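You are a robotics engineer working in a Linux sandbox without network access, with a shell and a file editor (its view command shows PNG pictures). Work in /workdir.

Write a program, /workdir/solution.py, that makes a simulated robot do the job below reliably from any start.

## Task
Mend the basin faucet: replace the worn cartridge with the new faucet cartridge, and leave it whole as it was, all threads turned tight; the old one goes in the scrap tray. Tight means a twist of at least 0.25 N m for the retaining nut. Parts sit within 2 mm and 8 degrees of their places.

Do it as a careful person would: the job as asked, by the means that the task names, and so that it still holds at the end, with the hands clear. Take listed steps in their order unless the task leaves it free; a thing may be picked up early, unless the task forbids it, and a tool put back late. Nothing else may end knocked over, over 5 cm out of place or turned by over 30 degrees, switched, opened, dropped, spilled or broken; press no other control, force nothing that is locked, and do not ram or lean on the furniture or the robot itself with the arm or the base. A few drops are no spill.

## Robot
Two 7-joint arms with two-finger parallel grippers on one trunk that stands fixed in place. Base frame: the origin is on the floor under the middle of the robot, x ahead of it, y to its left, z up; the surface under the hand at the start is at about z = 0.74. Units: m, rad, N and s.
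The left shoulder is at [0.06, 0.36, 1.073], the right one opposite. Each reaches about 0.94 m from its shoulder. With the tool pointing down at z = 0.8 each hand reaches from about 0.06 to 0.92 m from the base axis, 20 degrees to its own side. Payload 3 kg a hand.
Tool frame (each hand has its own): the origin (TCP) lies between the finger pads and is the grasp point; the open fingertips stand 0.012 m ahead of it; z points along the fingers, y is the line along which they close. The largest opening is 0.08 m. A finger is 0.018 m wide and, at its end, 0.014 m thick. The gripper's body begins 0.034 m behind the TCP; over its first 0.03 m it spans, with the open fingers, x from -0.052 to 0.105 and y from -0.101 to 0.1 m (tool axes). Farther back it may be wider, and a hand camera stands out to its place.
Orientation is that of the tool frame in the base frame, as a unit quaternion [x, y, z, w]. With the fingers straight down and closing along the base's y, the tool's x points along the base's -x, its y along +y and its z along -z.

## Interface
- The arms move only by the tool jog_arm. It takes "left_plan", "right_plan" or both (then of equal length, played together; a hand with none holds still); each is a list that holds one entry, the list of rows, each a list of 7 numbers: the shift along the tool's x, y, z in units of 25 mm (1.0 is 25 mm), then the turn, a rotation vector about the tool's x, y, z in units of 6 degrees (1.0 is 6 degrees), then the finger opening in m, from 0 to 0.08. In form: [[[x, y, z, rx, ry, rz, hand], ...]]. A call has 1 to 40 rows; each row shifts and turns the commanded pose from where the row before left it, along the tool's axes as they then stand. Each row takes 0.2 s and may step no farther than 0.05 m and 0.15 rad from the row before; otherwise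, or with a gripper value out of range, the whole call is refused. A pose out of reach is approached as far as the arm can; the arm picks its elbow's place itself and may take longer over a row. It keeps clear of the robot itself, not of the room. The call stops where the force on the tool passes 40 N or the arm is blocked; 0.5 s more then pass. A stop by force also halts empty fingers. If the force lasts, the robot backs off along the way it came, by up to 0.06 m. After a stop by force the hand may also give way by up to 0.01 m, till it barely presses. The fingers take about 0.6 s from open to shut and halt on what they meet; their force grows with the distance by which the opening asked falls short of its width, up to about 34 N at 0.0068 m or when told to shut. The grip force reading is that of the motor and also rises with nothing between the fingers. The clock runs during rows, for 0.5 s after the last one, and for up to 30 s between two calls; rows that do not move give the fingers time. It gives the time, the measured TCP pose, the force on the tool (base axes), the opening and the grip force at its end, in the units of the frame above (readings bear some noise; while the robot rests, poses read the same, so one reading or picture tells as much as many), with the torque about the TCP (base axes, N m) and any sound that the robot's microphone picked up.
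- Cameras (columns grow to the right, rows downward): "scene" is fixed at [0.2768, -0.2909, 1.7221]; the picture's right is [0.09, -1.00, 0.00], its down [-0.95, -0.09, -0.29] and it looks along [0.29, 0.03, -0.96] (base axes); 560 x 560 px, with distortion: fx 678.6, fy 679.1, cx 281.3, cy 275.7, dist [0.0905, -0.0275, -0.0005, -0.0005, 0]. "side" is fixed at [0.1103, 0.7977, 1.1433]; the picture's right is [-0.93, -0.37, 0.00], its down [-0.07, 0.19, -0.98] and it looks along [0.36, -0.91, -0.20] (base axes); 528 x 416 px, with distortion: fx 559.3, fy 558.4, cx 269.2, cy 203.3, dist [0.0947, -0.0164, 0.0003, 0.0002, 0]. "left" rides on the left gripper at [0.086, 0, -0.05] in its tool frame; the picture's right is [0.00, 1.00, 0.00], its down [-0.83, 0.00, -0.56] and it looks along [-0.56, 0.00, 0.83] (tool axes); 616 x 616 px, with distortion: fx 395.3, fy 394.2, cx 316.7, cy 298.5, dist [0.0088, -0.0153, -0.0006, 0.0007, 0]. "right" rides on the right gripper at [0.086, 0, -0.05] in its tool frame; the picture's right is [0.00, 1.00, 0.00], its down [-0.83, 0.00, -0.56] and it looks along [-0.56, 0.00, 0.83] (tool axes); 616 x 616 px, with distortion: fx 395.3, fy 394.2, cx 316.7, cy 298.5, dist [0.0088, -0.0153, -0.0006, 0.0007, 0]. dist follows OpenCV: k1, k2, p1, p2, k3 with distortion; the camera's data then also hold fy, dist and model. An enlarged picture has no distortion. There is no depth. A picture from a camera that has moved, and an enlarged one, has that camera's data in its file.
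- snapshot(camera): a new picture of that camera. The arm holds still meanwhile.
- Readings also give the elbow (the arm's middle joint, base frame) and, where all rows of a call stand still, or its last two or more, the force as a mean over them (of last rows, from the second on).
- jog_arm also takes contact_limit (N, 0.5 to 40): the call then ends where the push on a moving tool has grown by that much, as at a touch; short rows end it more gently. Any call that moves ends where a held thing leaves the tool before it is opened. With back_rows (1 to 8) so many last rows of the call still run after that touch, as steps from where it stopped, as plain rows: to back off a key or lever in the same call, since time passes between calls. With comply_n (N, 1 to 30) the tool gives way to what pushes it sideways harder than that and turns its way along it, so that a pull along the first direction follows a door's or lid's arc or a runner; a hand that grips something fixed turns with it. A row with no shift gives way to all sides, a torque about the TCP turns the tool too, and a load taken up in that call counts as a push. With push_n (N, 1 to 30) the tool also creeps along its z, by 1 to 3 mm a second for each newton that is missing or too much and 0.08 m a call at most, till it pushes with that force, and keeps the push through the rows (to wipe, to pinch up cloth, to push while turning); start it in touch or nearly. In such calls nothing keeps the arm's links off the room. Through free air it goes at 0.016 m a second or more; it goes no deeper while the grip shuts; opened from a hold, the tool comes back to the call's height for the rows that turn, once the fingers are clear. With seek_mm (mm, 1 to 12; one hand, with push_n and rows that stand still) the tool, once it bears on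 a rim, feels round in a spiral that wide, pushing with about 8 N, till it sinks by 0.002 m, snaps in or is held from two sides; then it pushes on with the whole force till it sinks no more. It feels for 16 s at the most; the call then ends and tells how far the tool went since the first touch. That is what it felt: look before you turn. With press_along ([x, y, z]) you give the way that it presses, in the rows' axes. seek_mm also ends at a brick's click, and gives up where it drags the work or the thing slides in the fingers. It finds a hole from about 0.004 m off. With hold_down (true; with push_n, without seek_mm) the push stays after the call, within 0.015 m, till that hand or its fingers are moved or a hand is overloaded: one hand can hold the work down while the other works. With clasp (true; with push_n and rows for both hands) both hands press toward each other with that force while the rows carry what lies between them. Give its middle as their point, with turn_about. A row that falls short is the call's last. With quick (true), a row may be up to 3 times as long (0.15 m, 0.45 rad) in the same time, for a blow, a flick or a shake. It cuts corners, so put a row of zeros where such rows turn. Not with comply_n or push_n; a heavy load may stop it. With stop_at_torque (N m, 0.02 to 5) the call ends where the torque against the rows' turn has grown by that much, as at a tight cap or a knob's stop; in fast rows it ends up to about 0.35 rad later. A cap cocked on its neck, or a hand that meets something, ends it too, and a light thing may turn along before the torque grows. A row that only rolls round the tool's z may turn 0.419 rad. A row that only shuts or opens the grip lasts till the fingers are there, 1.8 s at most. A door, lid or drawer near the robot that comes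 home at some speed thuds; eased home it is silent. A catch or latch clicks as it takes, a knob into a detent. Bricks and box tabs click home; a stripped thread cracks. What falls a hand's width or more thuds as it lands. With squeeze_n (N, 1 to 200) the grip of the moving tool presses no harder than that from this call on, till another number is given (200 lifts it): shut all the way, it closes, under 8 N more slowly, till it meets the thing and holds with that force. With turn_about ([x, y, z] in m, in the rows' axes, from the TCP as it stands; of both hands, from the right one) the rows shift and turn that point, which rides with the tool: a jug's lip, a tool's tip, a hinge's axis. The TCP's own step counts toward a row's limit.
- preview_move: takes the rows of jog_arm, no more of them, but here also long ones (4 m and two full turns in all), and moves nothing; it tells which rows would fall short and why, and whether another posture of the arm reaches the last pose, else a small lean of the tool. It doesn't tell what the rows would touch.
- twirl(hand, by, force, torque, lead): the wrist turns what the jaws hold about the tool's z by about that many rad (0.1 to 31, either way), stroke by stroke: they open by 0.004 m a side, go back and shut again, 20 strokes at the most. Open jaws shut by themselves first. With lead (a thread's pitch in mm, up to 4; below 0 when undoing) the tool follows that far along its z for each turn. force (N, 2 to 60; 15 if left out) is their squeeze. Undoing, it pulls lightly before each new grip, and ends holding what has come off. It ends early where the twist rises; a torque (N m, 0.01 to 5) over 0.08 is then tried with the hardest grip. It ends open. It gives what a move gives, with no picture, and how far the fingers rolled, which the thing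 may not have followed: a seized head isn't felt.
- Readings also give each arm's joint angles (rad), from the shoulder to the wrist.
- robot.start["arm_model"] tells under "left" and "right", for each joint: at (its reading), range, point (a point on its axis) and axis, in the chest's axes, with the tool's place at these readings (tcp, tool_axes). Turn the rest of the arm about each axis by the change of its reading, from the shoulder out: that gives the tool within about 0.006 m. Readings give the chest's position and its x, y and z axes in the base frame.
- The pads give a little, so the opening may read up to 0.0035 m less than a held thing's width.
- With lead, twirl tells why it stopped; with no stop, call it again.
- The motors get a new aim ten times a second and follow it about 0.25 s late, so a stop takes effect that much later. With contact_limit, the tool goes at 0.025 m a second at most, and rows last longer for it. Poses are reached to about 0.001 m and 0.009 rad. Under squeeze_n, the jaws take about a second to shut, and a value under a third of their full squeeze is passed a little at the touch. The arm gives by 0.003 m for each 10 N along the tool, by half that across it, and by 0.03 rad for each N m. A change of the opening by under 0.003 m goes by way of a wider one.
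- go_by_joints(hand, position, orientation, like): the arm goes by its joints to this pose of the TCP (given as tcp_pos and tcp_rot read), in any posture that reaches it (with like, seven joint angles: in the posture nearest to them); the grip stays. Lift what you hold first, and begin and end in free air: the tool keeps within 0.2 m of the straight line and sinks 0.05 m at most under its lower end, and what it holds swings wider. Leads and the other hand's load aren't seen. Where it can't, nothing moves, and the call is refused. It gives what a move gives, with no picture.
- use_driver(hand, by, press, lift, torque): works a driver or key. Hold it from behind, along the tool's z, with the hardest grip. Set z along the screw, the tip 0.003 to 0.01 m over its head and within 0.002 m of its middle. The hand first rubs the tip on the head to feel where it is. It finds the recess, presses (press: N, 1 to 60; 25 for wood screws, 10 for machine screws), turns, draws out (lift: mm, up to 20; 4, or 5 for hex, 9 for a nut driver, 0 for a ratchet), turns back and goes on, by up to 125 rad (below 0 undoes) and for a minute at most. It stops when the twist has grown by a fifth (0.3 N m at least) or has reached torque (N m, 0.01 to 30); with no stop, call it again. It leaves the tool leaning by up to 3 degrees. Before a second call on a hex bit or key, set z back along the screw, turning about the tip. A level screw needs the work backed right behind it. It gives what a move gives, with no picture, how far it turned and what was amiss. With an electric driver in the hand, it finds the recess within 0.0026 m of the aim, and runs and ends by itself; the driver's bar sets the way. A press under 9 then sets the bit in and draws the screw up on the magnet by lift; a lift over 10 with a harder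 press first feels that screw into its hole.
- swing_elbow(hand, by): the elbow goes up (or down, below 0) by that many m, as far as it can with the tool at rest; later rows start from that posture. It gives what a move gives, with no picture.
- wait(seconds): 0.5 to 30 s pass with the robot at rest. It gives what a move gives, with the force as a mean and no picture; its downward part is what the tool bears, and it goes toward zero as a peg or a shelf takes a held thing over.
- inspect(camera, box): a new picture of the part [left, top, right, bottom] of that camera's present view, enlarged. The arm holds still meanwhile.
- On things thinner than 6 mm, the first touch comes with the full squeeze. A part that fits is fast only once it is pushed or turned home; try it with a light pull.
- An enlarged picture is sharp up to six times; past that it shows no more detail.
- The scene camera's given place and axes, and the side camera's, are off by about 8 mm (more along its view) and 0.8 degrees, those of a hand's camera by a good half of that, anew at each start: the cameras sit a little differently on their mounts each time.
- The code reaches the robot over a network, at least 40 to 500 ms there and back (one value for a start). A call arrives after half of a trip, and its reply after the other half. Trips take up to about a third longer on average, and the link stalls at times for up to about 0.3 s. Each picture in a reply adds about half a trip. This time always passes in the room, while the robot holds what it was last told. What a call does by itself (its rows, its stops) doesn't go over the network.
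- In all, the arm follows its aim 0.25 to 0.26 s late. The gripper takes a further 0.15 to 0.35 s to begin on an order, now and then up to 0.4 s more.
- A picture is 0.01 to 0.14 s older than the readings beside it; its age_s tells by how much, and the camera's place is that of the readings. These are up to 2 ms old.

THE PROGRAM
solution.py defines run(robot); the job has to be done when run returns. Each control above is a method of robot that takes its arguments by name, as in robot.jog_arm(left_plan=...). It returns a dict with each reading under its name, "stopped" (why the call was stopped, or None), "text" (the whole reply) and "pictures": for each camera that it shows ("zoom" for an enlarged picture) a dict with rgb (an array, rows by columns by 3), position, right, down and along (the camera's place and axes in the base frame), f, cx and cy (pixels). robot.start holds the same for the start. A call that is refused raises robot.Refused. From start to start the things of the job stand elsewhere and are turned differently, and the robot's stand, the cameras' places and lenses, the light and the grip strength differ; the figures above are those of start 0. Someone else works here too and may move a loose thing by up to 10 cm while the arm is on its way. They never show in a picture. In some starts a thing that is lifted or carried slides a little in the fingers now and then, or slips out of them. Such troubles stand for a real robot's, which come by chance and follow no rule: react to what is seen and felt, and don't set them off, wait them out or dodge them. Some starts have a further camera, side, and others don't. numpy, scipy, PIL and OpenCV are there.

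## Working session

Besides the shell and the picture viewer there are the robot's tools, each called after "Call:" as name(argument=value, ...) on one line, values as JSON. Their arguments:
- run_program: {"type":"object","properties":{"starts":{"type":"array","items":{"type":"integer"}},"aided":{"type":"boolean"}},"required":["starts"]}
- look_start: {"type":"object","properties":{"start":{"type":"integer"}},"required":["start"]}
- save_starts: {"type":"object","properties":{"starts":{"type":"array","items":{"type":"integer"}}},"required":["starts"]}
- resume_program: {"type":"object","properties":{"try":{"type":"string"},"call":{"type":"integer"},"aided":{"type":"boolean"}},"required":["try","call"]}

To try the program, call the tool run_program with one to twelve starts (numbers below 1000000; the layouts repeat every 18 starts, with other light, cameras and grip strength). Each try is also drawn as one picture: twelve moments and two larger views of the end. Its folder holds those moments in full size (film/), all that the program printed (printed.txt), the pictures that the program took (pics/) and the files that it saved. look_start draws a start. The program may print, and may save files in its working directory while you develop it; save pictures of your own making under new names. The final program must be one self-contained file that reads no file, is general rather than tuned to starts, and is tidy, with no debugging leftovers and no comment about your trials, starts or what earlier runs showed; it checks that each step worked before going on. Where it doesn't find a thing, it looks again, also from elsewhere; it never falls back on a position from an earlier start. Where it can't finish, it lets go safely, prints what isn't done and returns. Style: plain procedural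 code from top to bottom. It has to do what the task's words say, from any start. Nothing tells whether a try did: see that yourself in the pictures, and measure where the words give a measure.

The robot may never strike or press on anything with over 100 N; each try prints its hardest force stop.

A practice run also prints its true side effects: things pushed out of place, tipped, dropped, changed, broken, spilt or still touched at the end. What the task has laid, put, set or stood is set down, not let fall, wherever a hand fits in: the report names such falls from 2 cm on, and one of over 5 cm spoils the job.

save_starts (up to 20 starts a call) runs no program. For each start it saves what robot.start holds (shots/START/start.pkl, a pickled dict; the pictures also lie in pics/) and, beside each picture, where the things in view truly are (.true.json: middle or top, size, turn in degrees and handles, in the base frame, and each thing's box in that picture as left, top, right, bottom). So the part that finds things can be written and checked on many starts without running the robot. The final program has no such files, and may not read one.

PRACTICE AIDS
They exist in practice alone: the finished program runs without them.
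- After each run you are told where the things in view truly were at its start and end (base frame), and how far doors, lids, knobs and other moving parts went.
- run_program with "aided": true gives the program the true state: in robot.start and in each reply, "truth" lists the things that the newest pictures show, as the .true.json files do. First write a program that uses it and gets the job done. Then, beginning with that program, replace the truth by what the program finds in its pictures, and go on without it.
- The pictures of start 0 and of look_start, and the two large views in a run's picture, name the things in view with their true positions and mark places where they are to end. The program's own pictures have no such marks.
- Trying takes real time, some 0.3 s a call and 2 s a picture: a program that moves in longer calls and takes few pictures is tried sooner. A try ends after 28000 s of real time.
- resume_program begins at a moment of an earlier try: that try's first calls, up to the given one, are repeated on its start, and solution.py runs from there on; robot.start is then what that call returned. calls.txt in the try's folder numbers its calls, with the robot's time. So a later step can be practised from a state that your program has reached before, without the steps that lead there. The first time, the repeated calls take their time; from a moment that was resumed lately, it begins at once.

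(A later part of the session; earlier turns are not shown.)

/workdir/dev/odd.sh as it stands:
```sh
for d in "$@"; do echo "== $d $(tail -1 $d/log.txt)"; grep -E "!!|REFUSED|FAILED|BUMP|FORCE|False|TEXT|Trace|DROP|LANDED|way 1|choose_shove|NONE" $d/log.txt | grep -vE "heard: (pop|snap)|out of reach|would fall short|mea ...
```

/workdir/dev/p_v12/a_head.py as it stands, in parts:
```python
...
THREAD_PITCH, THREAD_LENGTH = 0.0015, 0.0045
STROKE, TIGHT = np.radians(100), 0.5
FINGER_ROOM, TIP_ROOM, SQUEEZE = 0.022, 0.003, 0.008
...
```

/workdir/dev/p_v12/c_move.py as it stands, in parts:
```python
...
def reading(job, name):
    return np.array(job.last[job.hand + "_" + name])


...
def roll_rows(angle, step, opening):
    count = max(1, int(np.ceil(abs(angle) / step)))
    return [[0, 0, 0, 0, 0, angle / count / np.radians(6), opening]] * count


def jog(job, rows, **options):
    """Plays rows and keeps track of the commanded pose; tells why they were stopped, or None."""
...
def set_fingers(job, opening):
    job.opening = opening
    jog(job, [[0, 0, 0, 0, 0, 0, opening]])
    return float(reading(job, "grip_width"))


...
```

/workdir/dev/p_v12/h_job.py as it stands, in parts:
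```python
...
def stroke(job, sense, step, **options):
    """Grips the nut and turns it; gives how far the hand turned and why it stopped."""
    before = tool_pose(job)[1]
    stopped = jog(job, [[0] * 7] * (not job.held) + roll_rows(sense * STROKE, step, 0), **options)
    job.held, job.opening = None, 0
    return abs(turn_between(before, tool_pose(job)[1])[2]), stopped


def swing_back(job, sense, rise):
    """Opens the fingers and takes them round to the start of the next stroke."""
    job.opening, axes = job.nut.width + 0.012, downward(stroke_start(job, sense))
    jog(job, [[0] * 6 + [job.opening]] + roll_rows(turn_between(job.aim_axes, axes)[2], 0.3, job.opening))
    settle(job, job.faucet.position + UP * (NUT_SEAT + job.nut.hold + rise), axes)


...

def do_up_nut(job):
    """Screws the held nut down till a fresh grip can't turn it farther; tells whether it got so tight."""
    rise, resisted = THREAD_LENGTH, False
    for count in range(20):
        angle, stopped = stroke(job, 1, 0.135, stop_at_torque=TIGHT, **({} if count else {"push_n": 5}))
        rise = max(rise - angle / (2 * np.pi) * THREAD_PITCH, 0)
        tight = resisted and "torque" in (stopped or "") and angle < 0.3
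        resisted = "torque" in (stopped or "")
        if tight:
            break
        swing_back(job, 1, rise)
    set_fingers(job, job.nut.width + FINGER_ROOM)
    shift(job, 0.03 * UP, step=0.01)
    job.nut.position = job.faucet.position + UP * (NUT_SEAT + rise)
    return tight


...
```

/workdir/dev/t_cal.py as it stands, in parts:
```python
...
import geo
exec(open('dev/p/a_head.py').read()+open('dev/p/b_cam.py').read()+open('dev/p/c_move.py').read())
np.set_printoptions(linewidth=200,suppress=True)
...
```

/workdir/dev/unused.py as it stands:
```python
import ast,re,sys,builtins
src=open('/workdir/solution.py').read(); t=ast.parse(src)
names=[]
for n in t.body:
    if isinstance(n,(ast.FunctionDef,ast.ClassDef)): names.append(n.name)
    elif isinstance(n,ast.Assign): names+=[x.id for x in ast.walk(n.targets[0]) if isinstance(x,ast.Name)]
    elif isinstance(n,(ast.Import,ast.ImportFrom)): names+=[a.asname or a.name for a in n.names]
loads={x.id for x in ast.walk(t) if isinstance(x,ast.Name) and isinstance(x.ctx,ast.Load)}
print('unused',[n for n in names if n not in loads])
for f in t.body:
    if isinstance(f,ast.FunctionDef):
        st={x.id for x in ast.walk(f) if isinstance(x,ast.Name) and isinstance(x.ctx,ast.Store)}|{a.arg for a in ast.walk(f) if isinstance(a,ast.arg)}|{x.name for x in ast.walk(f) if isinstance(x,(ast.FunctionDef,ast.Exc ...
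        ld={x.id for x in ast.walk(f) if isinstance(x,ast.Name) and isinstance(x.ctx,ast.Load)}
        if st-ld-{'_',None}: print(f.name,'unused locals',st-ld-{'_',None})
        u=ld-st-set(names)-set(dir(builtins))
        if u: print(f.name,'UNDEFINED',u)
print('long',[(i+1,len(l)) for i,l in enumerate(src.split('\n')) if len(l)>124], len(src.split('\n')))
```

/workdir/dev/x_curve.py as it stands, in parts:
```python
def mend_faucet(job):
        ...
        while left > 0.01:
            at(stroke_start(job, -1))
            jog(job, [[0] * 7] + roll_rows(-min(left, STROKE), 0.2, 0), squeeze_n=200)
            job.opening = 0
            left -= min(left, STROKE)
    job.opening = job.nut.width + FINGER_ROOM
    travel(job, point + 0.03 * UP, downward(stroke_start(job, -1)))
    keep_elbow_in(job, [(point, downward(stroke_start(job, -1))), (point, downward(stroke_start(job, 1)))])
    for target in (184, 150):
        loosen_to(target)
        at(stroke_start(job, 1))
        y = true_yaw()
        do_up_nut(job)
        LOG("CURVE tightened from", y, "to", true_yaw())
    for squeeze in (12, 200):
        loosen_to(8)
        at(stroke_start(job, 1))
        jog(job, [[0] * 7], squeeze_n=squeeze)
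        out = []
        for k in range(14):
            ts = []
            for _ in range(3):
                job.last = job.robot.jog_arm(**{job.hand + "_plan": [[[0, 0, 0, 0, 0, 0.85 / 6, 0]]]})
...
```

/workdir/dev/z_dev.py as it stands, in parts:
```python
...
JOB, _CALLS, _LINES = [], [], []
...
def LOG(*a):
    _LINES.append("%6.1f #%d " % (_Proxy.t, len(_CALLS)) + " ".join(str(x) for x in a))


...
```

Call:
run_program(starts=[411,413,422,425,433], aided=true)

```text
start 411: the program ran to its end; ended at 335 s after 253 calls; force stops 0; side effects: none; picture: runs/069_start411/film.png
truly, at the start (base frame, m): faucet cartridge middle [0.542, -0.157, 0.773], turned -107.0 degrees; retaining nut middle [0.64, -0.32, 0.839], turned -90.0 degrees; faucet lever middle [0.609, -0.32, 0.88], turned -90.0 degrees; worn cartridge middle [0.638, -0.32, 0.843], turned -90.0 degrees; scrap tray top [0.675, -0.13, 0.744], turned -87.0 degrees; number zero tile middle [0.525, 0.017, 0.789], turned -90.0 degrees; number three tile middle [0.525, 0.058, 0.789], turned -90.0 degrees; number nine tile middle [0.525, 0.099, 0.789], turned -90.0 degrees; measuring jug middle [0.22, -0.773, 1.02], turned 180.0 degrees; number one tile middle [0.525, 0.14, 0.789], turned -90.0 degrees; number six tile middle [0.525, 0.181, 0.789], turned -90.0 degrees; number zero tile middle [0.525, 0.222, 0.789], turned -90.0 degrees; tile holder middle [0.525, 0.14, 0.754], turned -90.0 degrees; oak number board middle [0.65, 0.14, 0.757], turned -90.0 degrees; number eight tile middle [0.525, 0.263, 0.789], turned -90.0 degrees; tape dispenser middle [0.25, -0.773, 1.408], turned -180.0 degrees
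truly, at the end (base frame, m): faucet cartridge middle [0.542, -0.157, 0.773], turned -107.0 degrees; retaining nut middle [0.64, -0.32, 0.839], turned -112.0 degrees; faucet lever middle [0.547, -0.434, 0.756], turned -24.0 degrees; worn cartridge middle [0.638, -0.32, 0.843], turned -90.0 degrees; scrap tray top [0.675, -0.13, 0.744], turned -87.0 degrees; leaflet middle [0.858, -0.193, 0.873], turned -90.0 degrees; scrap tray middle [0.675, -0.13, 0.757], turned -87.0 degrees; number six tile middle [0.525, 0.181, 0.789], turned -90.0 degrees; number one tile middle [0.525, 0.14, 0.789], turned -90.0 degrees; number zero tile middle [0.525, 0.222, 0.789], turned -90.0 degrees; number nine tile middle [0.525, 0.099, 0.789], turned -90.0 degrees; number eight tile middle [0.525, 0.263, 0.789], turned -90.0 degrees; number zero tile middle [0.525, 0.017, 0.789], turned -90.0 degrees; number three tile middle [0.525, 0.058, 0.789], turned -90.0 degrees; tile holder middle [0.525, 0.14, 0.754], turned -90.0 degrees

start 413: the program ran to its end; ended at 295 s after 252 calls; force stops 2, the hardest at 40 N; side effects: none; picture: runs/069_start413/film.png
truly, at the start (base frame, m): faucet cartridge middle [0.471, -0.378, 0.773], turned 175.0 degrees; retaining nut middle [0.54, -0.32, 0.839], turned -90.0 degrees; faucet lever middle [0.509, -0.32, 0.88], turned -90.0 degrees; worn cartridge middle [0.538, -0.32, 0.843], turned -90.0 degrees; scrap tray top [0.575, -0.13, 0.744], turned -87.0 degrees; scrap tray middle [0.575, -0.13, 0.757], turned -87.0 degrees; leaflet middle [0.775, -0.224, 0.873], turned -93.0 degrees; number zero tile middle [0.425, 0.017, 0.789], turned -90.0 degrees; number three tile middle [0.425, 0.058, 0.789],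 turned -90.0 degrees; measuring jug middle [0.12, -0.773, 1.02], turned 180.0 degrees; number nine tile middle [0.425, 0.099, 0.789], turned -90.0 degrees; oak number board middle [0.55, 0.14, 0.757], turned -90.0 degrees; number one tile middle [0.425, 0.14, 0.789], turned -90.0 degrees; tile holder middle [0.425, 0.14, 0.754], turned -90.0 degrees
truly, at the end (base frame, m): faucet cartridge middle [0.471, -0.378, 0.773], turned 175.0 degrees; retaining nut middle [0.54, -0.32, 0.839], turned -115.0 degrees; faucet lever middle [0.409, -0.213, 0.756], turned -144.0 degrees; worn cartridge middle [0.538, -0.32, 0.843], turned -90.0 degrees; scrap tray top [0.575, -0.13, 0.744], turned -87.0 degrees; leaflet middle [0.775, -0.224, 0.873], turned -93.0 degrees; scrap tray middle [0.575, -0.13, 0.757], turned -87.0 degrees; number one tile middle [0.425, 0.14, 0.789], turned -90.0 degrees; number nine tile middle [0.425, 0.099, 0.789], turned -90.0 degrees; number three tile middle [0.425, 0.058, 0.789], turned -90.0 degrees; number zero tile middle [0.425, 0.017, 0.789], turned -90.0 degrees; tile holder middle [0.425, 0.14, 0.754], turned -90.0 degrees

start 422: the program ran to its end; ended at 285 s after 247 calls; force stops 3, the hardest at 40 N; side effects: none; picture: runs/069_start422/film.png
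truly, at the start (base frame, m): faucet cartridge middle [0.426, -0.355, 0.773], turned 138.0 degrees; retaining nut middle [0.59, -0.32, 0.839], turned -90.0 degrees; faucet lever middle [0.559, -0.32, 0.88], turned -90.0 degrees; worn cartridge middle [0.588, -0.32, 0.843], turned -90.0 degrees; scrap tray top [0.625, -0.13, 0.744], turned -87.0 degrees; number zero tile middle [0.475, 0.017, 0.789], turned -90.0 degrees; number three tile middle [0.475, 0.058, 0.789], turned -90.0 degrees; number nine tile middle [0.475, 0.099, 0.789], turned -90.0 degrees; scrap tray middle [0.625, -0.13, 0.757], turned -87.0 degrees; number one tile middle [0.475, 0.14, 0.789], turned -90.0 degrees; oak number board middle [0.6, 0.14, 0.757], turned -90.0 degrees; number six tile middle [0.475, 0.181, 0.789], turned -90.0 degrees; tile holder middle [0.475, 0.14, 0.754], turned -90.0 degrees
truly, at the end (base frame, m): faucet cartridge middle [0.426, -0.355, 0.773], turned 138.0 degrees; retaining nut middle [0.59, -0.32, 0.839], turned -115.0 degrees; faucet lever middle [0.412, -0.203, 0.756], turned -132.0 degrees; worn cartridge middle [0.588, -0.32, 0.843], turned -86.0 degrees; scrap tray top [0.625, -0.13, 0.744], turned -87.0 degrees; leaflet middle [0.818, -0.351, 0.873], turned -94.0 degrees; scrap tray middle [0.625, -0.13, 0.757], turned -87.0 degrees; number one tile middle [0.475, 0.14, 0.789], turned -90.0 degrees; number six tile middle [0.475, 0.181, 0.789], turned -90.0 degrees; number nine tile middle [0.475, 0.099, 0.789], turned -90.0 degrees; number three tile middle [0.475, 0.058, 0.789], turned -90.0 degrees; number zero tile middle [0.475, 0.017, 0.789], turned -90.0 degrees; tile holder middle [0.475, 0.14, 0.754], turned -90.0 degrees

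start 425: the program ran to its end; ended at 336 s after 250 calls; force stops 0; side effects: none; picture: runs/069_start425/film.png
truly, at the start (base frame, m): faucet cartridge middle [0.496, -0.187, 0.773], turned -179.0 degrees; retaining nut middle [0.64, -0.32, 0.839], turned -90.0 degrees; faucet lever middle [0.609, -0.32, 0.88], turned -90.0 degrees; worn cartridge middle [0.638, -0.32, 0.843], turned -90.0 degrees; scrap tray top [0.675, -0.13, 0.744], turned -87.0 degrees; number zero tile middle [0.525, 0.017, 0.789], turned -90.0 degrees; number three tile middle [0.525, 0.058, 0.789], turned -90.0 degrees; number nine tile middle [0.525, 0.099, 0.789], turned -90.0 degrees; number one tile middle [0.525, 0.14, 0.789], turned -90.0 degrees; number six tile middle [0.525, 0.181, 0.789], turned -90.0 degrees; oak number board middle [0.65, 0.14, 0.757], turned -90.0 degrees; tile holder middle [0.525, 0.14, 0.754], turned -90.0 degrees; scrap tray middle [0.675, -0.13, 0.757], turned -87.0 degrees; number zero tile middle [0.525, 0.222, 0.789], turned -90.0 degrees; measuring jug middle [0.22, -0.773, 1.02], turned 180.0 degrees
truly, at the end (base frame, m): faucet cartridge middle [0.496, -0.187, 0.773], turned -179.0 degrees; retaining nut middle [0.64, -0.32, 0.839], turned -114.0 degrees; faucet lever middle [0.555, -0.435, 0.756], turned -25.0 degrees; worn cartridge middle [0.638, -0.32, 0.843], turned -91.0 degrees; scrap tray top [0.675, -0.13, 0.744], turned -87.0 degrees; leaflet middle [0.88, -0.367, 0.873], turned -94.0 degrees; scrap tray middle [0.675, -0.13, 0.757], turned -87.0 degrees; number six tile middle [0.525, 0.181, 0.789], turned -90.0 degrees; number zero tile middle [0.525, 0.222, 0.789], turned -90.0 degrees; number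 one tile middle [0.525, 0.14, 0.789], turned -90.0 degrees; number nine tile middle [0.525, 0.099, 0.789], turned -90.0 degrees; number zero tile middle [0.525, 0.017, 0.789], turned -90.0 degrees; number three tile middle [0.525, 0.058, 0.789], turned -90.0 degrees; tile holder middle [0.525, 0.14, 0.754], turned -90.0 degrees

start 433: the program ran to its end; ended at 347 s after 251 calls; force stops 0; side effects: none; picture: runs/069_start433/film.png
truly, at the start (base frame, m): faucet cartridge middle [0.685, 0.191, 0.773], turned 175.0 degrees; retaining nut middle [0.749, 0.297, 0.839], turned -45.0 degrees; faucet lever middle [0.728, 0.275, 0.88], turned -45.0 degrees; worn cartridge middle [0.748, 0.296, 0.843], turned -45.0 degrees; scrap tray top [0.64, 0.456, 0.744], turned -42.0 degrees; number zero tile middle [0.43, 0.454, 0.789], turned -45.0 degrees; number three tile middle [0.401, 0.483, 0.789], turned -45.0 degrees; number nine tile middle [0.372, 0.512, 0.789], turned -45.0 degrees; number one tile middle [0.343, 0.541, 0.789], turned -45.0 degrees; oak number board middle [0.431, 0.629, 0.757], turned -45.0 degrees; tile holder middle [0.343, 0.541, 0.754], turned -45.0 degrees; scrap tray middle [0.64, 0.456, 0.757], turned -42.0 degrees; measuring jug middle [0.773, -0.32, 1.02], turned -135.0 degrees
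truly, at the end (base frame, m): faucet cartridge middle [0.685, 0.191, 0.773], turned 175.0 degrees; retaining nut middle [0.749, 0.297, 0.839], turned -68.0 degrees; faucet lever middle [0.602, 0.309, 0.756], turned -114.0 degrees; worn cartridge middle [0.748, 0.296, 0.843], turned -41.0 degrees; scrap tray top [0.64, 0.456, 0.744], turned -42.0 degrees; leaflet middle [0.931, 0.457, 0.873], turned -44.0 degrees; scrap tray middle [0.64, 0.456, 0.757], turned -42.0 degrees; number zero tile middle [0.43, 0.454, 0.789], turned -45.0 degrees
```

```bash
cd /workdir; cp dev/locked_066.py solution.py; for d in runs/069_*; do echo == $d; grep -hE "CURVE|stroke|crack|Trace|Error" $d/log.txt | sed 's/^ *[0-9.]* //; s/the torque grew.*//' | cut -c1-220; done
```

```text
== runs/069_start411
#83 stroke 8  
#86 stroke 2  
#89 CURVE tightened from -176 to -16
#109 stroke 82 : 
#112 stroke 1  
#115 CURVE tightened from 150 to -19
#182 CURVE 14 3:-1~4 1:3~3 -2:2~7 -5:6~7 -8:4~6 -10:16~8 -12:23~12 -13:36~4 -14:27~4 -14:39~4 -15:30~5 -15:22~6 -15:26~7 -16:19~12
#249 CURVE 30 4:-1~4 1:5~1 -2:3~7 -5:-3~11 -8:11~4 -10:11~2 -13:20~3 -15:11~14 -17:26~3 -19:68~5 -20:50~12 -21:80~11 -22:93~14 -23:76~5
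== runs/069_start413
#84 stroke 6  
#87 stroke 4  
#90 CURVE tightened from -175 to -20
#108 stroke 68 : 
#111 stroke 0  
#114 CURVE tightened from 50 to -21
#181 CURVE 14 -21:20~4 -21:24~6 -21:24~6 -21:26~3 -21:22~5 -21:19~11 -21:21~1 -21:8~5 -21:10~6 -21:9~1 -21:16~14 -21:36~3 -22:44~5 -22:29~8
#248 CURVE 45 3:2~6 0:-7~2 -3:-4~12 -5:7~12 -8:4~16 -10:22~5 -12:26~10 -15:26~14 -17:39~26 -19:67~5 -21:86~13 -23:87~28 -24:117~6 -25:93~16
== runs/069_start422
#79 stroke 4  
#83 stroke 0  
#86 CURVE tightened from -176 to -24
#103 stroke 1  
#106 stroke 1  
#109 CURVE tightened from -23 to -26
#176 CURVE 11 -26:21~9 -26:28~10 -26:33~3 -26:29~10 -26:37~4 -26:33~5 -26:26~15 -26:24~5 -26:12~3 -26:12~6 -26:9~1 -26:6~2 -26:21~7 -26:29~8
#243 CURVE 41 -3:2~6 -5:3~8 -6:3~2 -7:7~2 -8:11~6 -10:7~21 -12:27~15 -15:36~14 -17:13~8 -19:80~6 -21:94~8 -23:84~18 -24:99~22 -25:125~9
== runs/069_start425
#80 stroke 2  
#83 stroke 1  
#86 CURVE tightened from -176 to -22
#106 stroke 67 : 
#109 stroke 2  
#112 CURVE tightened from 149 to -20
#179 CURVE 13 6:-0~6 3:2~1 1:6~2 -2:7~2 -5:11~1 -7:12~8 -9:16~2 -12:29~8 -14:40~5 -14:34~10 -15:39~11 -15:25~12 -15:19~11 -16:25~8
#246 CURVE 40 5:2~2 2:-2~2 -2:3~5 -5:7~4 -8:11~5 -10:23~8 -13:26~17 -15:34~16 -17:37~27 -20:27~42 -21:67~42 -22:96~5 -23:78~42 -24:106~6
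== runs/069_start433
#81 stroke 3 
#84 stroke 7 
#87 CURVE tightened from -177 to -9
#107 stroke 80  
#110 stroke 1 
#113 CURVE tightened from 151 to -20
#180 CURVE 12 3:4~1 1:7~0 -2:8~5 -5:10~1 -7:11~0 -10:18~4 -11:24~3 -12:25~5 -12:32~5 -13:25~2 -13:24~3 -13:18~7 -14:17~4 -14:18~6
#247 CURVE 42 4:2~1 0:6~1 -3:9~6 -5:8~9 -8:14~12 -10:17~8 -12:32~9 -15:28~24 -17:59~16 -19:66~13 -21:83~10 -22:97~12 -22:100~19 -23:87~4
```

```bash
cd /workdir; cat > /tmp/e.py <<'E'
def sub(f,old,new):
    p='dev/p/'+f; s=open(p).read(); assert s.count(old)==1,(f,old,s.count(old)); open(p,'w').write(s.replace(old,new))
s=open('dev/p/h_job.py').read()
a,b=s.index('def do_up_nut(job):'),s.index('    set_fingers(job, job.nut.width + FINGER_ROOM)')
s=s[:a]+'''def nip_up(job):
    """Grips the nut and turns it on in small steps; tells whether it comes to withstand a steady twist."""
    set_fingers(job, 0)
    twists = [0.0]
    for _ in range(int(STROKE / NIP)):
        jog(job, roll_rows(NIP, NIP, 0))
        twists.append(reading(job, "torque")[2])
        if min(twists[-2:]) > TIGHT:
            return True
    return False


def do_up_nut(job):
    """Screws the held nut down till it resists and then nips it up; tells whether it got tight."""
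    rise, tight = THREAD_LENGTH, False
    for count in range(20):
        angle, stopped = stroke(job, 1, 0.135, stop_at_torque=TIGHT, **({} if count else {"push_n": 5}))
        rise = max(rise - angle / (2 * np.pi) * THREAD_PITCH, 0)
        if "torque" in (stopped or ""):
            swing_back(job, 1, rise)
            tight = nip_up(job)
        if tight:
            break
        swing_back(job, 1, rise)
'''+s[b:]
open('dev/p/h_job.py','w').write(s)
sub('a_head.py','STROKE, TIGHT = np.radians(100), 0.5','STROKE, NIP, TIGHT = np.radians(100), np.radians(2.5), 0.48')
s=open('dev/x_curve.py').read()
s=s[:s.index('    for squeeze in')].replace('(184, 150)','(84, 88, 79, 50, 92, 83)')+'''

_nip = nip_up


def nip_up(job):
    n = len(_CALLS)
    r = _nip(job)
    LOG("CURVE nip", r, round(float(reading(job, "grip_force"))), [round(100 * c[2][job.hand + "_torque"][2]) for c in _CALLS[n:]])
    return r
'''
open('dev/x_curve2.py','w').write(s)
E
python /tmp/e.py; sh dev/mk.sh dev/x_curve2.py
```

```text
(no output)
```

Call:
run_program(starts=[411,413,422,425,426,433], aided=true)

```text
start 411: the program ran to its end; ended at 391 s after 255 calls; force stops 0; side effects: none; picture: runs/070_start411/film.png
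truly, at the start (base frame, m): faucet cartridge middle [0.542, -0.157, 0.773], turned -107.0 degrees; retaining nut middle [0.64, -0.32, 0.839], turned -90.0 degrees; faucet lever middle [0.609, -0.32, 0.88], turned -90.0 degrees; worn cartridge middle [0.638, -0.32, 0.843], turned -90.0 degrees; scrap tray top [0.675, -0.13, 0.744], turned -87.0 degrees; number zero tile middle [0.525, 0.017, 0.789], turned -90.0 degrees; number three tile middle [0.525, 0.058, 0.789], turned -90.0 degrees; number nine tile middle [0.525, 0.099, 0.789], turned -90.0 degrees; measuring jug middle [0.22, -0.773, 1.02], turned 180.0 degrees; number one tile middle [0.525, 0.14, 0.789], turned -90.0 degrees; number six tile middle [0.525, 0.181, 0.789], turned -90.0 degrees; number zero tile middle [0.525, 0.222, 0.789], turned -90.0 degrees; tile holder middle [0.525, 0.14, 0.754], turned -90.0 degrees; oak number board middle [0.65, 0.14, 0.757], turned -90.0 degrees; number eight tile middle [0.525, 0.263, 0.789], turned -90.0 degrees; tape dispenser middle [0.25, -0.773, 1.408], turned -180.0 degrees
truly, at the end (base frame, m): faucet cartridge middle [0.542, -0.157, 0.773], turned -107.0 degrees; retaining nut middle [0.64, -0.32, 0.839], turned -108.0 degrees; faucet lever middle [0.546, -0.435, 0.756], turned -25.0 degrees; worn cartridge middle [0.638, -0.32, 0.843], turned -90.0 degrees; scrap tray top [0.675, -0.13, 0.744], turned -87.0 degrees; leaflet middle [0.858, -0.193, 0.873], turned -90.0 degrees; scrap tray middle [0.675, -0.13, 0.757], turned -87.0 degrees; number six tile middle [0.525, 0.181, 0.789], turned -90.0 degrees; number one tile middle [0.525, 0.14, 0.789], turned -90.0 degrees; number zero tile middle [0.525, 0.222, 0.789], turned -90.0 degrees;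 number nine tile middle [0.525, 0.099, 0.789], turned -90.0 degrees; number eight tile middle [0.525, 0.263, 0.789], turned -90.0 degrees; number zero tile middle [0.525, 0.017, 0.789], turned -90.0 degrees; number three tile middle [0.525, 0.058, 0.789], turned -90.0 degrees; tile holder middle [0.525, 0.14, 0.754], turned -90.0 degrees

start 413: the program ran to its end; ended at 326 s after 208 calls; force stops 1, the hardest at 40 N; side effects: none; picture: runs/070_start413/film.png
truly, at the start (base frame, m): faucet cartridge middle [0.471, -0.378, 0.773], turned 175.0 degrees; retaining nut middle [0.54, -0.32, 0.839], turned -90.0 degrees; faucet lever middle [0.509, -0.32, 0.88], turned -90.0 degrees; worn cartridge middle [0.538, -0.32, 0.843], turned -90.0 degrees; scrap tray top [0.575, -0.13, 0.744], turned -87.0 degrees; scrap tray middle [0.575, -0.13, 0.757], turned -87.0 degrees; leaflet middle [0.775, -0.224, 0.873], turned -93.0 degrees; number zero tile middle [0.425, 0.017, 0.789], turned -90.0 degrees; number three tile middle [0.425, 0.058, 0.789], turned -90.0 degrees; measuring jug middle [0.12, -0.773, 1.02], turned 180.0 degrees; number nine tile middle [0.425, 0.099, 0.789], turned -90.0 degrees; oak number board middle [0.55, 0.14, 0.757], turned -90.0 degrees; number one tile middle [0.425, 0.14, 0.789], turned -90.0 degrees; tile holder middle [0.425, 0.14, 0.754], turned -90.0 degrees
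truly, at the end (base frame, m): faucet cartridge middle [0.471, -0.378, 0.773], turned 175.0 degrees; retaining nut middle [0.54, -0.32, 0.839], turned -109.0 degrees; faucet lever middle [0.409, -0.215, 0.756], turned -144.0 degrees; worn cartridge middle [0.538, -0.32, 0.843], turned -90.0 degrees; scrap tray top [0.575, -0.13, 0.744], turned -87.0 degrees; leaflet middle [0.775, -0.224, 0.873], turned -93.0 degrees; scrap tray middle [0.575, -0.13, 0.757], turned -87.0 degrees; number one tile middle [0.425, 0.14, 0.789], turned -90.0 degrees; number nine tile middle [0.425, 0.099, 0.789], turned -90.0 degrees; number three tile middle [0.425, 0.058, 0.789], turned -90.0 degrees; number zero tile middle [0.425, 0.017, 0.789], turned -90.0 degrees; tile holder middle [0.425, 0.14, 0.754], turned -90.0 degrees

start 422: the program ran to its end; ended at 320 s after 210 calls; force stops 0; side effects: none; picture: runs/070_start422/film.png
truly, at the start (base frame, m): faucet cartridge middle [0.426, -0.355, 0.773], turned 138.0 degrees; retaining nut middle [0.59, -0.32, 0.839], turned -90.0 degrees; faucet lever middle [0.559, -0.32, 0.88], turned -90.0 degrees; worn cartridge middle [0.588, -0.32, 0.843], turned -90.0 degrees; scrap tray top [0.625, -0.13, 0.744], turned -87.0 degrees; number zero tile middle [0.475, 0.017, 0.789], turned -90.0 degrees; number three tile middle [0.475, 0.058, 0.789], turned -90.0 degrees; number nine tile middle [0.475, 0.099, 0.789], turned -90.0 degrees; scrap tray middle [0.625, -0.13, 0.757], turned -87.0 degrees; number one tile middle [0.475, 0.14, 0.789], turned -90.0 degrees; oak number board middle [0.6, 0.14, 0.757], turned -90.0 degrees; number six tile middle [0.475, 0.181, 0.789], turned -90.0 degrees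; tile holder middle [0.475, 0.14, 0.754], turned -90.0 degrees
truly, at the end (base frame, m): faucet cartridge middle [0.426, -0.355, 0.773], turned 138.0 degrees; retaining nut middle [0.59, -0.32, 0.839], turned -110.0 degrees; faucet lever middle [0.476, -0.207, 0.756], turned -145.0 degrees; worn cartridge middle [0.588, -0.32, 0.843], turned -90.0 degrees; scrap tray top [0.625, -0.13, 0.744], turned -87.0 degrees; leaflet middle [0.818, -0.351, 0.873], turned -94.0 degrees; scrap tray middle [0.625, -0.13, 0.757], turned -87.0 degrees; number one tile middle [0.475, 0.14, 0.789], turned -90.0 degrees; number six tile middle [0.475, 0.181, 0.789], turned -90.0 degrees; number nine tile middle [0.475, 0.099, 0.789], turned -90.0 degrees; number three tile middle [0.475, 0.058, 0.789], turned -90.0 degrees; number zero tile middle [0.475, 0.017, 0.789], turned -90.0 degrees; tile holder middle [0.475, 0.14, 0.754], turned -90.0 degrees

start 425: the program ran to its end; ended at 338 s after 200 calls; force stops 0; side effects: none; picture: runs/070_start425/film.png
truly, at the start (base frame, m): faucet cartridge middle [0.496, -0.187, 0.773], turned -179.0 degrees; retaining nut middle [0.64, -0.32, 0.839], turned -90.0 degrees; faucet lever middle [0.609, -0.32, 0.88], turned -90.0 degrees; worn cartridge middle [0.638, -0.32, 0.843], turned -90.0 degrees; scrap tray top [0.675, -0.13, 0.744], turned -87.0 degrees; number zero tile middle [0.525, 0.017, 0.789], turned -90.0 degrees; number three tile middle [0.525, 0.058, 0.789], turned -90.0 degrees; number nine tile middle [0.525, 0.099, 0.789], turned -90.0 degrees; number one tile middle [0.525, 0.14, 0.789], turned -90.0 degrees; number six tile middle [0.525, 0.181, 0.789], turned -90.0 degrees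; oak number board middle [0.65, 0.14, 0.757], turned -90.0 degrees; tile holder middle [0.525, 0.14, 0.754], turned -90.0 degrees; scrap tray middle [0.675, -0.13, 0.757], turned -87.0 degrees; number zero tile middle [0.525, 0.222, 0.789], turned -90.0 degrees; measuring jug middle [0.22, -0.773, 1.02], turned 180.0 degrees
truly, at the end (base frame, m): faucet cartridge middle [0.496, -0.187, 0.773], turned -179.0 degrees; retaining nut middle [0.64, -0.32, 0.839], turned -109.0 degrees; faucet lever middle [0.558, -0.436, 0.756], turned -23.0 degrees; worn cartridge middle [0.638, -0.32, 0.843], turned -90.0 degrees; scrap tray top [0.675, -0.13, 0.744], turned -87.0 degrees; leaflet middle [0.88, -0.367, 0.873], turned -94.0 degrees; scrap tray middle [0.675, -0.13, 0.757], turned -87.0 degrees; number six tile middle [0.525, 0.181, 0.789], turned -90.0 degrees; number zero tile middle [0.525, 0.222, 0.789], turned -90.0 degrees; number one tile middle [0.525, 0.14, 0.789], turned -90.0 degrees; number nine tile middle [0.525, 0.099, 0.789], turned -90.0 degrees; number zero tile middle [0.525, 0.017, 0.789], turned -90.0 degrees; number three tile middle [0.525, 0.058, 0.789], turned -90.0 degrees; tile holder middle [0.525, 0.14, 0.754], turned -90.0 degrees

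start 426: the program ran to its end; ended at 383 s after 206 calls; force stops 0; side effects: none; picture: runs/070_start426/film.png
truly, at the start (base frame, m): faucet cartridge middle [0.424, -0.241, 0.773], turned -109.0 degrees; retaining nut middle [0.54, -0.32, 0.839], turned -90.0 degrees; faucet lever middle [0.509, -0.32, 0.88], turned -90.0 degrees; worn cartridge middle [0.538, -0.32, 0.843], turned -90.0 degrees; scrap tray top [0.477, -0.097, 0.744], turned 10.0 degrees; number zero tile middle [0.425, 0.017, 0.789], turned -90.0 degrees; number three tile middle [0.425, 0.058, 0.789], turned -90.0 degrees; scrap tray middle [0.477, -0.097, 0.757], turned 10.0 degrees; number nine tile middle [0.425, 0.099, 0.789], turned -90.0 degrees; number one tile middle [0.425, 0.14, 0.789], turned -90.0 degrees; number six tile middle [0.425, 0.181, 0.789], turned -90.0 degrees; oak number board middle [0.55, 0.14, 0.757], turned -90.0 degrees; tile holder middle [0.425, 0.14, 0.754], turned -90.0 degrees; measuring jug middle [0.12, -0.773, 1.02], turned 180.0 degrees
truly, at the end (base frame, m): faucet cartridge middle [0.424, -0.241, 0.773], turned -109.0 degrees; retaining nut middle [0.54, -0.32, 0.839], turned -109.0 degrees; faucet lever middle [0.462, -0.444, 0.756], turned -26.0 degrees; worn cartridge middle [0.538, -0.32, 0.843], turned -90.0 degrees; scrap tray top [0.477, -0.097, 0.744], turned 10.0 degrees; leaflet middle [0.764, -0.368, 0.873], turned -88.0 degrees; scrap tray middle [0.477, -0.097, 0.757], turned 10.0 degrees; number one tile middle [0.425, 0.14, 0.789], turned -90.0 degrees; number nine tile middle [0.425, 0.099, 0.789], turned -90.0 degrees; number six tile middle [0.425, 0.181, 0.789], turned -90.0 degrees; number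 three tile middle [0.425, 0.058, 0.789], turned -90.0 degrees; number zero tile middle [0.425, 0.017, 0.789], turned -90.0 degrees; tile holder middle [0.425, 0.14, 0.754], turned -90.0 degrees

start 433: the program ran to its end; ended at 348 s after 200 calls; force stops 0; side effects: none; picture: runs/070_start433/film.png
truly, at the start (base frame, m): faucet cartridge middle [0.685, 0.191, 0.773], turned 175.0 degrees; retaining nut middle [0.749, 0.297, 0.839], turned -45.0 degrees; faucet lever middle [0.728, 0.275, 0.88], turned -45.0 degrees; worn cartridge middle [0.748, 0.296, 0.843], turned -45.0 degrees; scrap tray top [0.64, 0.456, 0.744], turned -42.0 degrees; number zero tile middle [0.43, 0.454, 0.789], turned -45.0 degrees; number three tile middle [0.401, 0.483, 0.789], turned -45.0 degrees; number nine tile middle [0.372, 0.512, 0.789], turned -45.0 degrees; number one tile middle [0.343, 0.541, 0.789], turned -45.0 degrees; oak number board middle [0.431, 0.629, 0.757], turned -45.0 degrees; tile holder middle [0.343, 0.541, 0.754], turned -45.0 degrees; scrap tray middle [0.64, 0.456, 0.757], turned -42.0 degrees; measuring jug middle [0.773, -0.32, 1.02], turned -135.0 degrees
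truly, at the end (base frame, m): faucet cartridge middle [0.685, 0.191, 0.773], turned 175.0 degrees; retaining nut middle [0.749, 0.297, 0.839], turned -62.0 degrees; faucet lever middle [0.6, 0.31, 0.756], turned -113.0 degrees; worn cartridge middle [0.748, 0.296, 0.843], turned -45.0 degrees; scrap tray top [0.64, 0.456, 0.744], turned -42.0 degrees; leaflet middle [0.931, 0.457, 0.873], turned -44.0 degrees; scrap tray middle [0.64, 0.456, 0.757], turned -42.0 degrees; number zero tile middle [0.43, 0.454, 0.789], turned -45.0 degrees
```

```bash
cd /workdir; cat dev/p/[a-y]_*.py > solution.py; for d in runs/070_*; do echo == $d; grep -hE "CURVE|crack|Trace|Error" $d/log.txt | sed 's/^ *[0-9.]* #[0-9]* CURVE //; s/tightened //' | cut -c1-200 | paste - -; done
```

```text
== runs/070_start411
nip True 26 [24, 37, 37, 24, 22, 14, -10, 5, -24, 61, 75]	from 84 to -18
nip True 26 [18, 53, 36, 38, 31, 22, 13, -13, -10, 58, 73]	from 88 to -17
nip True 26 [-6, 42, 49, 10, 26, 21, 20, -1, -3, -7, 70, 57]	from 79 to -19
nip True 30 [-10, 54, 46, 35, 34, 14, 17, 6, 1, -4, 42, 69, 71]	from 48 to -18
nip True 26 [-11, 49, 40, 27, 24, 17, 9, 1, -5, 53, 54]	from 91 to -18
nip True 27 [-11, 36, 43, 20, 19, 12, 5, -6, 4, 43, 75, 74]	from 82 to -18
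== runs/070_start413
nip True 45 [10, 52, 77]	from 84 to -18
nip True 44 [38, 82, 95]	from 88 to -21
nip True 45 [19, 84, 91]	from 80 to -20
nip True 45 [26, 77, 60]	from 35 to -20
nip True 45 [42, 91, 84]	from 92 to -22
nip True 45 [-4, 61, 87]	from 82 to -19
== runs/070_start422
nip True 43 [-14, 63, 81]	from 84 to -18
nip True 43 [10, 7, 49, 69]	from 88 to -17
nip True 43 [18, 75, 89]	from 79 to -20
nip True 43 [-6, 80, 83]	from 50 to -20
nip True 35 [-20, 44, 18, 65, 48, 44, 34, 19, 12, -2, 89, 63]	from 92 to -21
nip True 43 [-13, 36, 69, 82]	from 84 to -20
== runs/070_start425
nip True 40 [-18, 41, 76, 72]	from 84 to -19
nip True 40 [-13, 62, 69]	from 89 to -18
nip True 40 [-8, 48, 86, 81]	from 79 to -20
nip True 41 [38, 81, 89]	from 50 to -20
nip True 40 [10, 29, 34, 57, 57]	from 92 to -17
nip True 40 [22, 65, 78]	from 84 to -19
== runs/070_start426
nip True 36 [31, 69, 63]	from 83 to -18
nip True 36 [17, 45, 58, 56]	from 88 to -17
nip True 36 [17, 81, 61]	from 80 to -18
nip True 36 [-13, 65, 63]	from 50 to -18
nip True 36 [32, 72, 74]	from 93 to -19
nip True 36 [23, 62, -33, 53, 57]	from 84 to -19
== runs/070_start433
nip True 42 [4, 55, 67]	from 83 to -17
nip True 42 [8, 76, 68]	from 89 to -18
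nip True 42 [8, 67, 50]	from 80 to -18
nip True 42 [12, 68, 65]	from 34 to -18
nip True 42 [19, 101, 83]	from 75 to -21
nip True 42 [1, 68, 63]	from 81 to -17
```

```bash
cd /workdir; cat dev/p/[a-y]_*.py > solution.py; python dev/unused.py; grep -nE "LOG|truth|open\(|pickle" solution.py; ls runs | sed 's/.*start//' | sort -n | uniq | tail -12 | tr '\n' ' '; md5sum solution.py
```

```text
unused []
long [] 2016
416 417 418 419 420 421 422 423 424 425 426 433 05e1e9298f8a27c55e9dd6990865649b  solution.py
```

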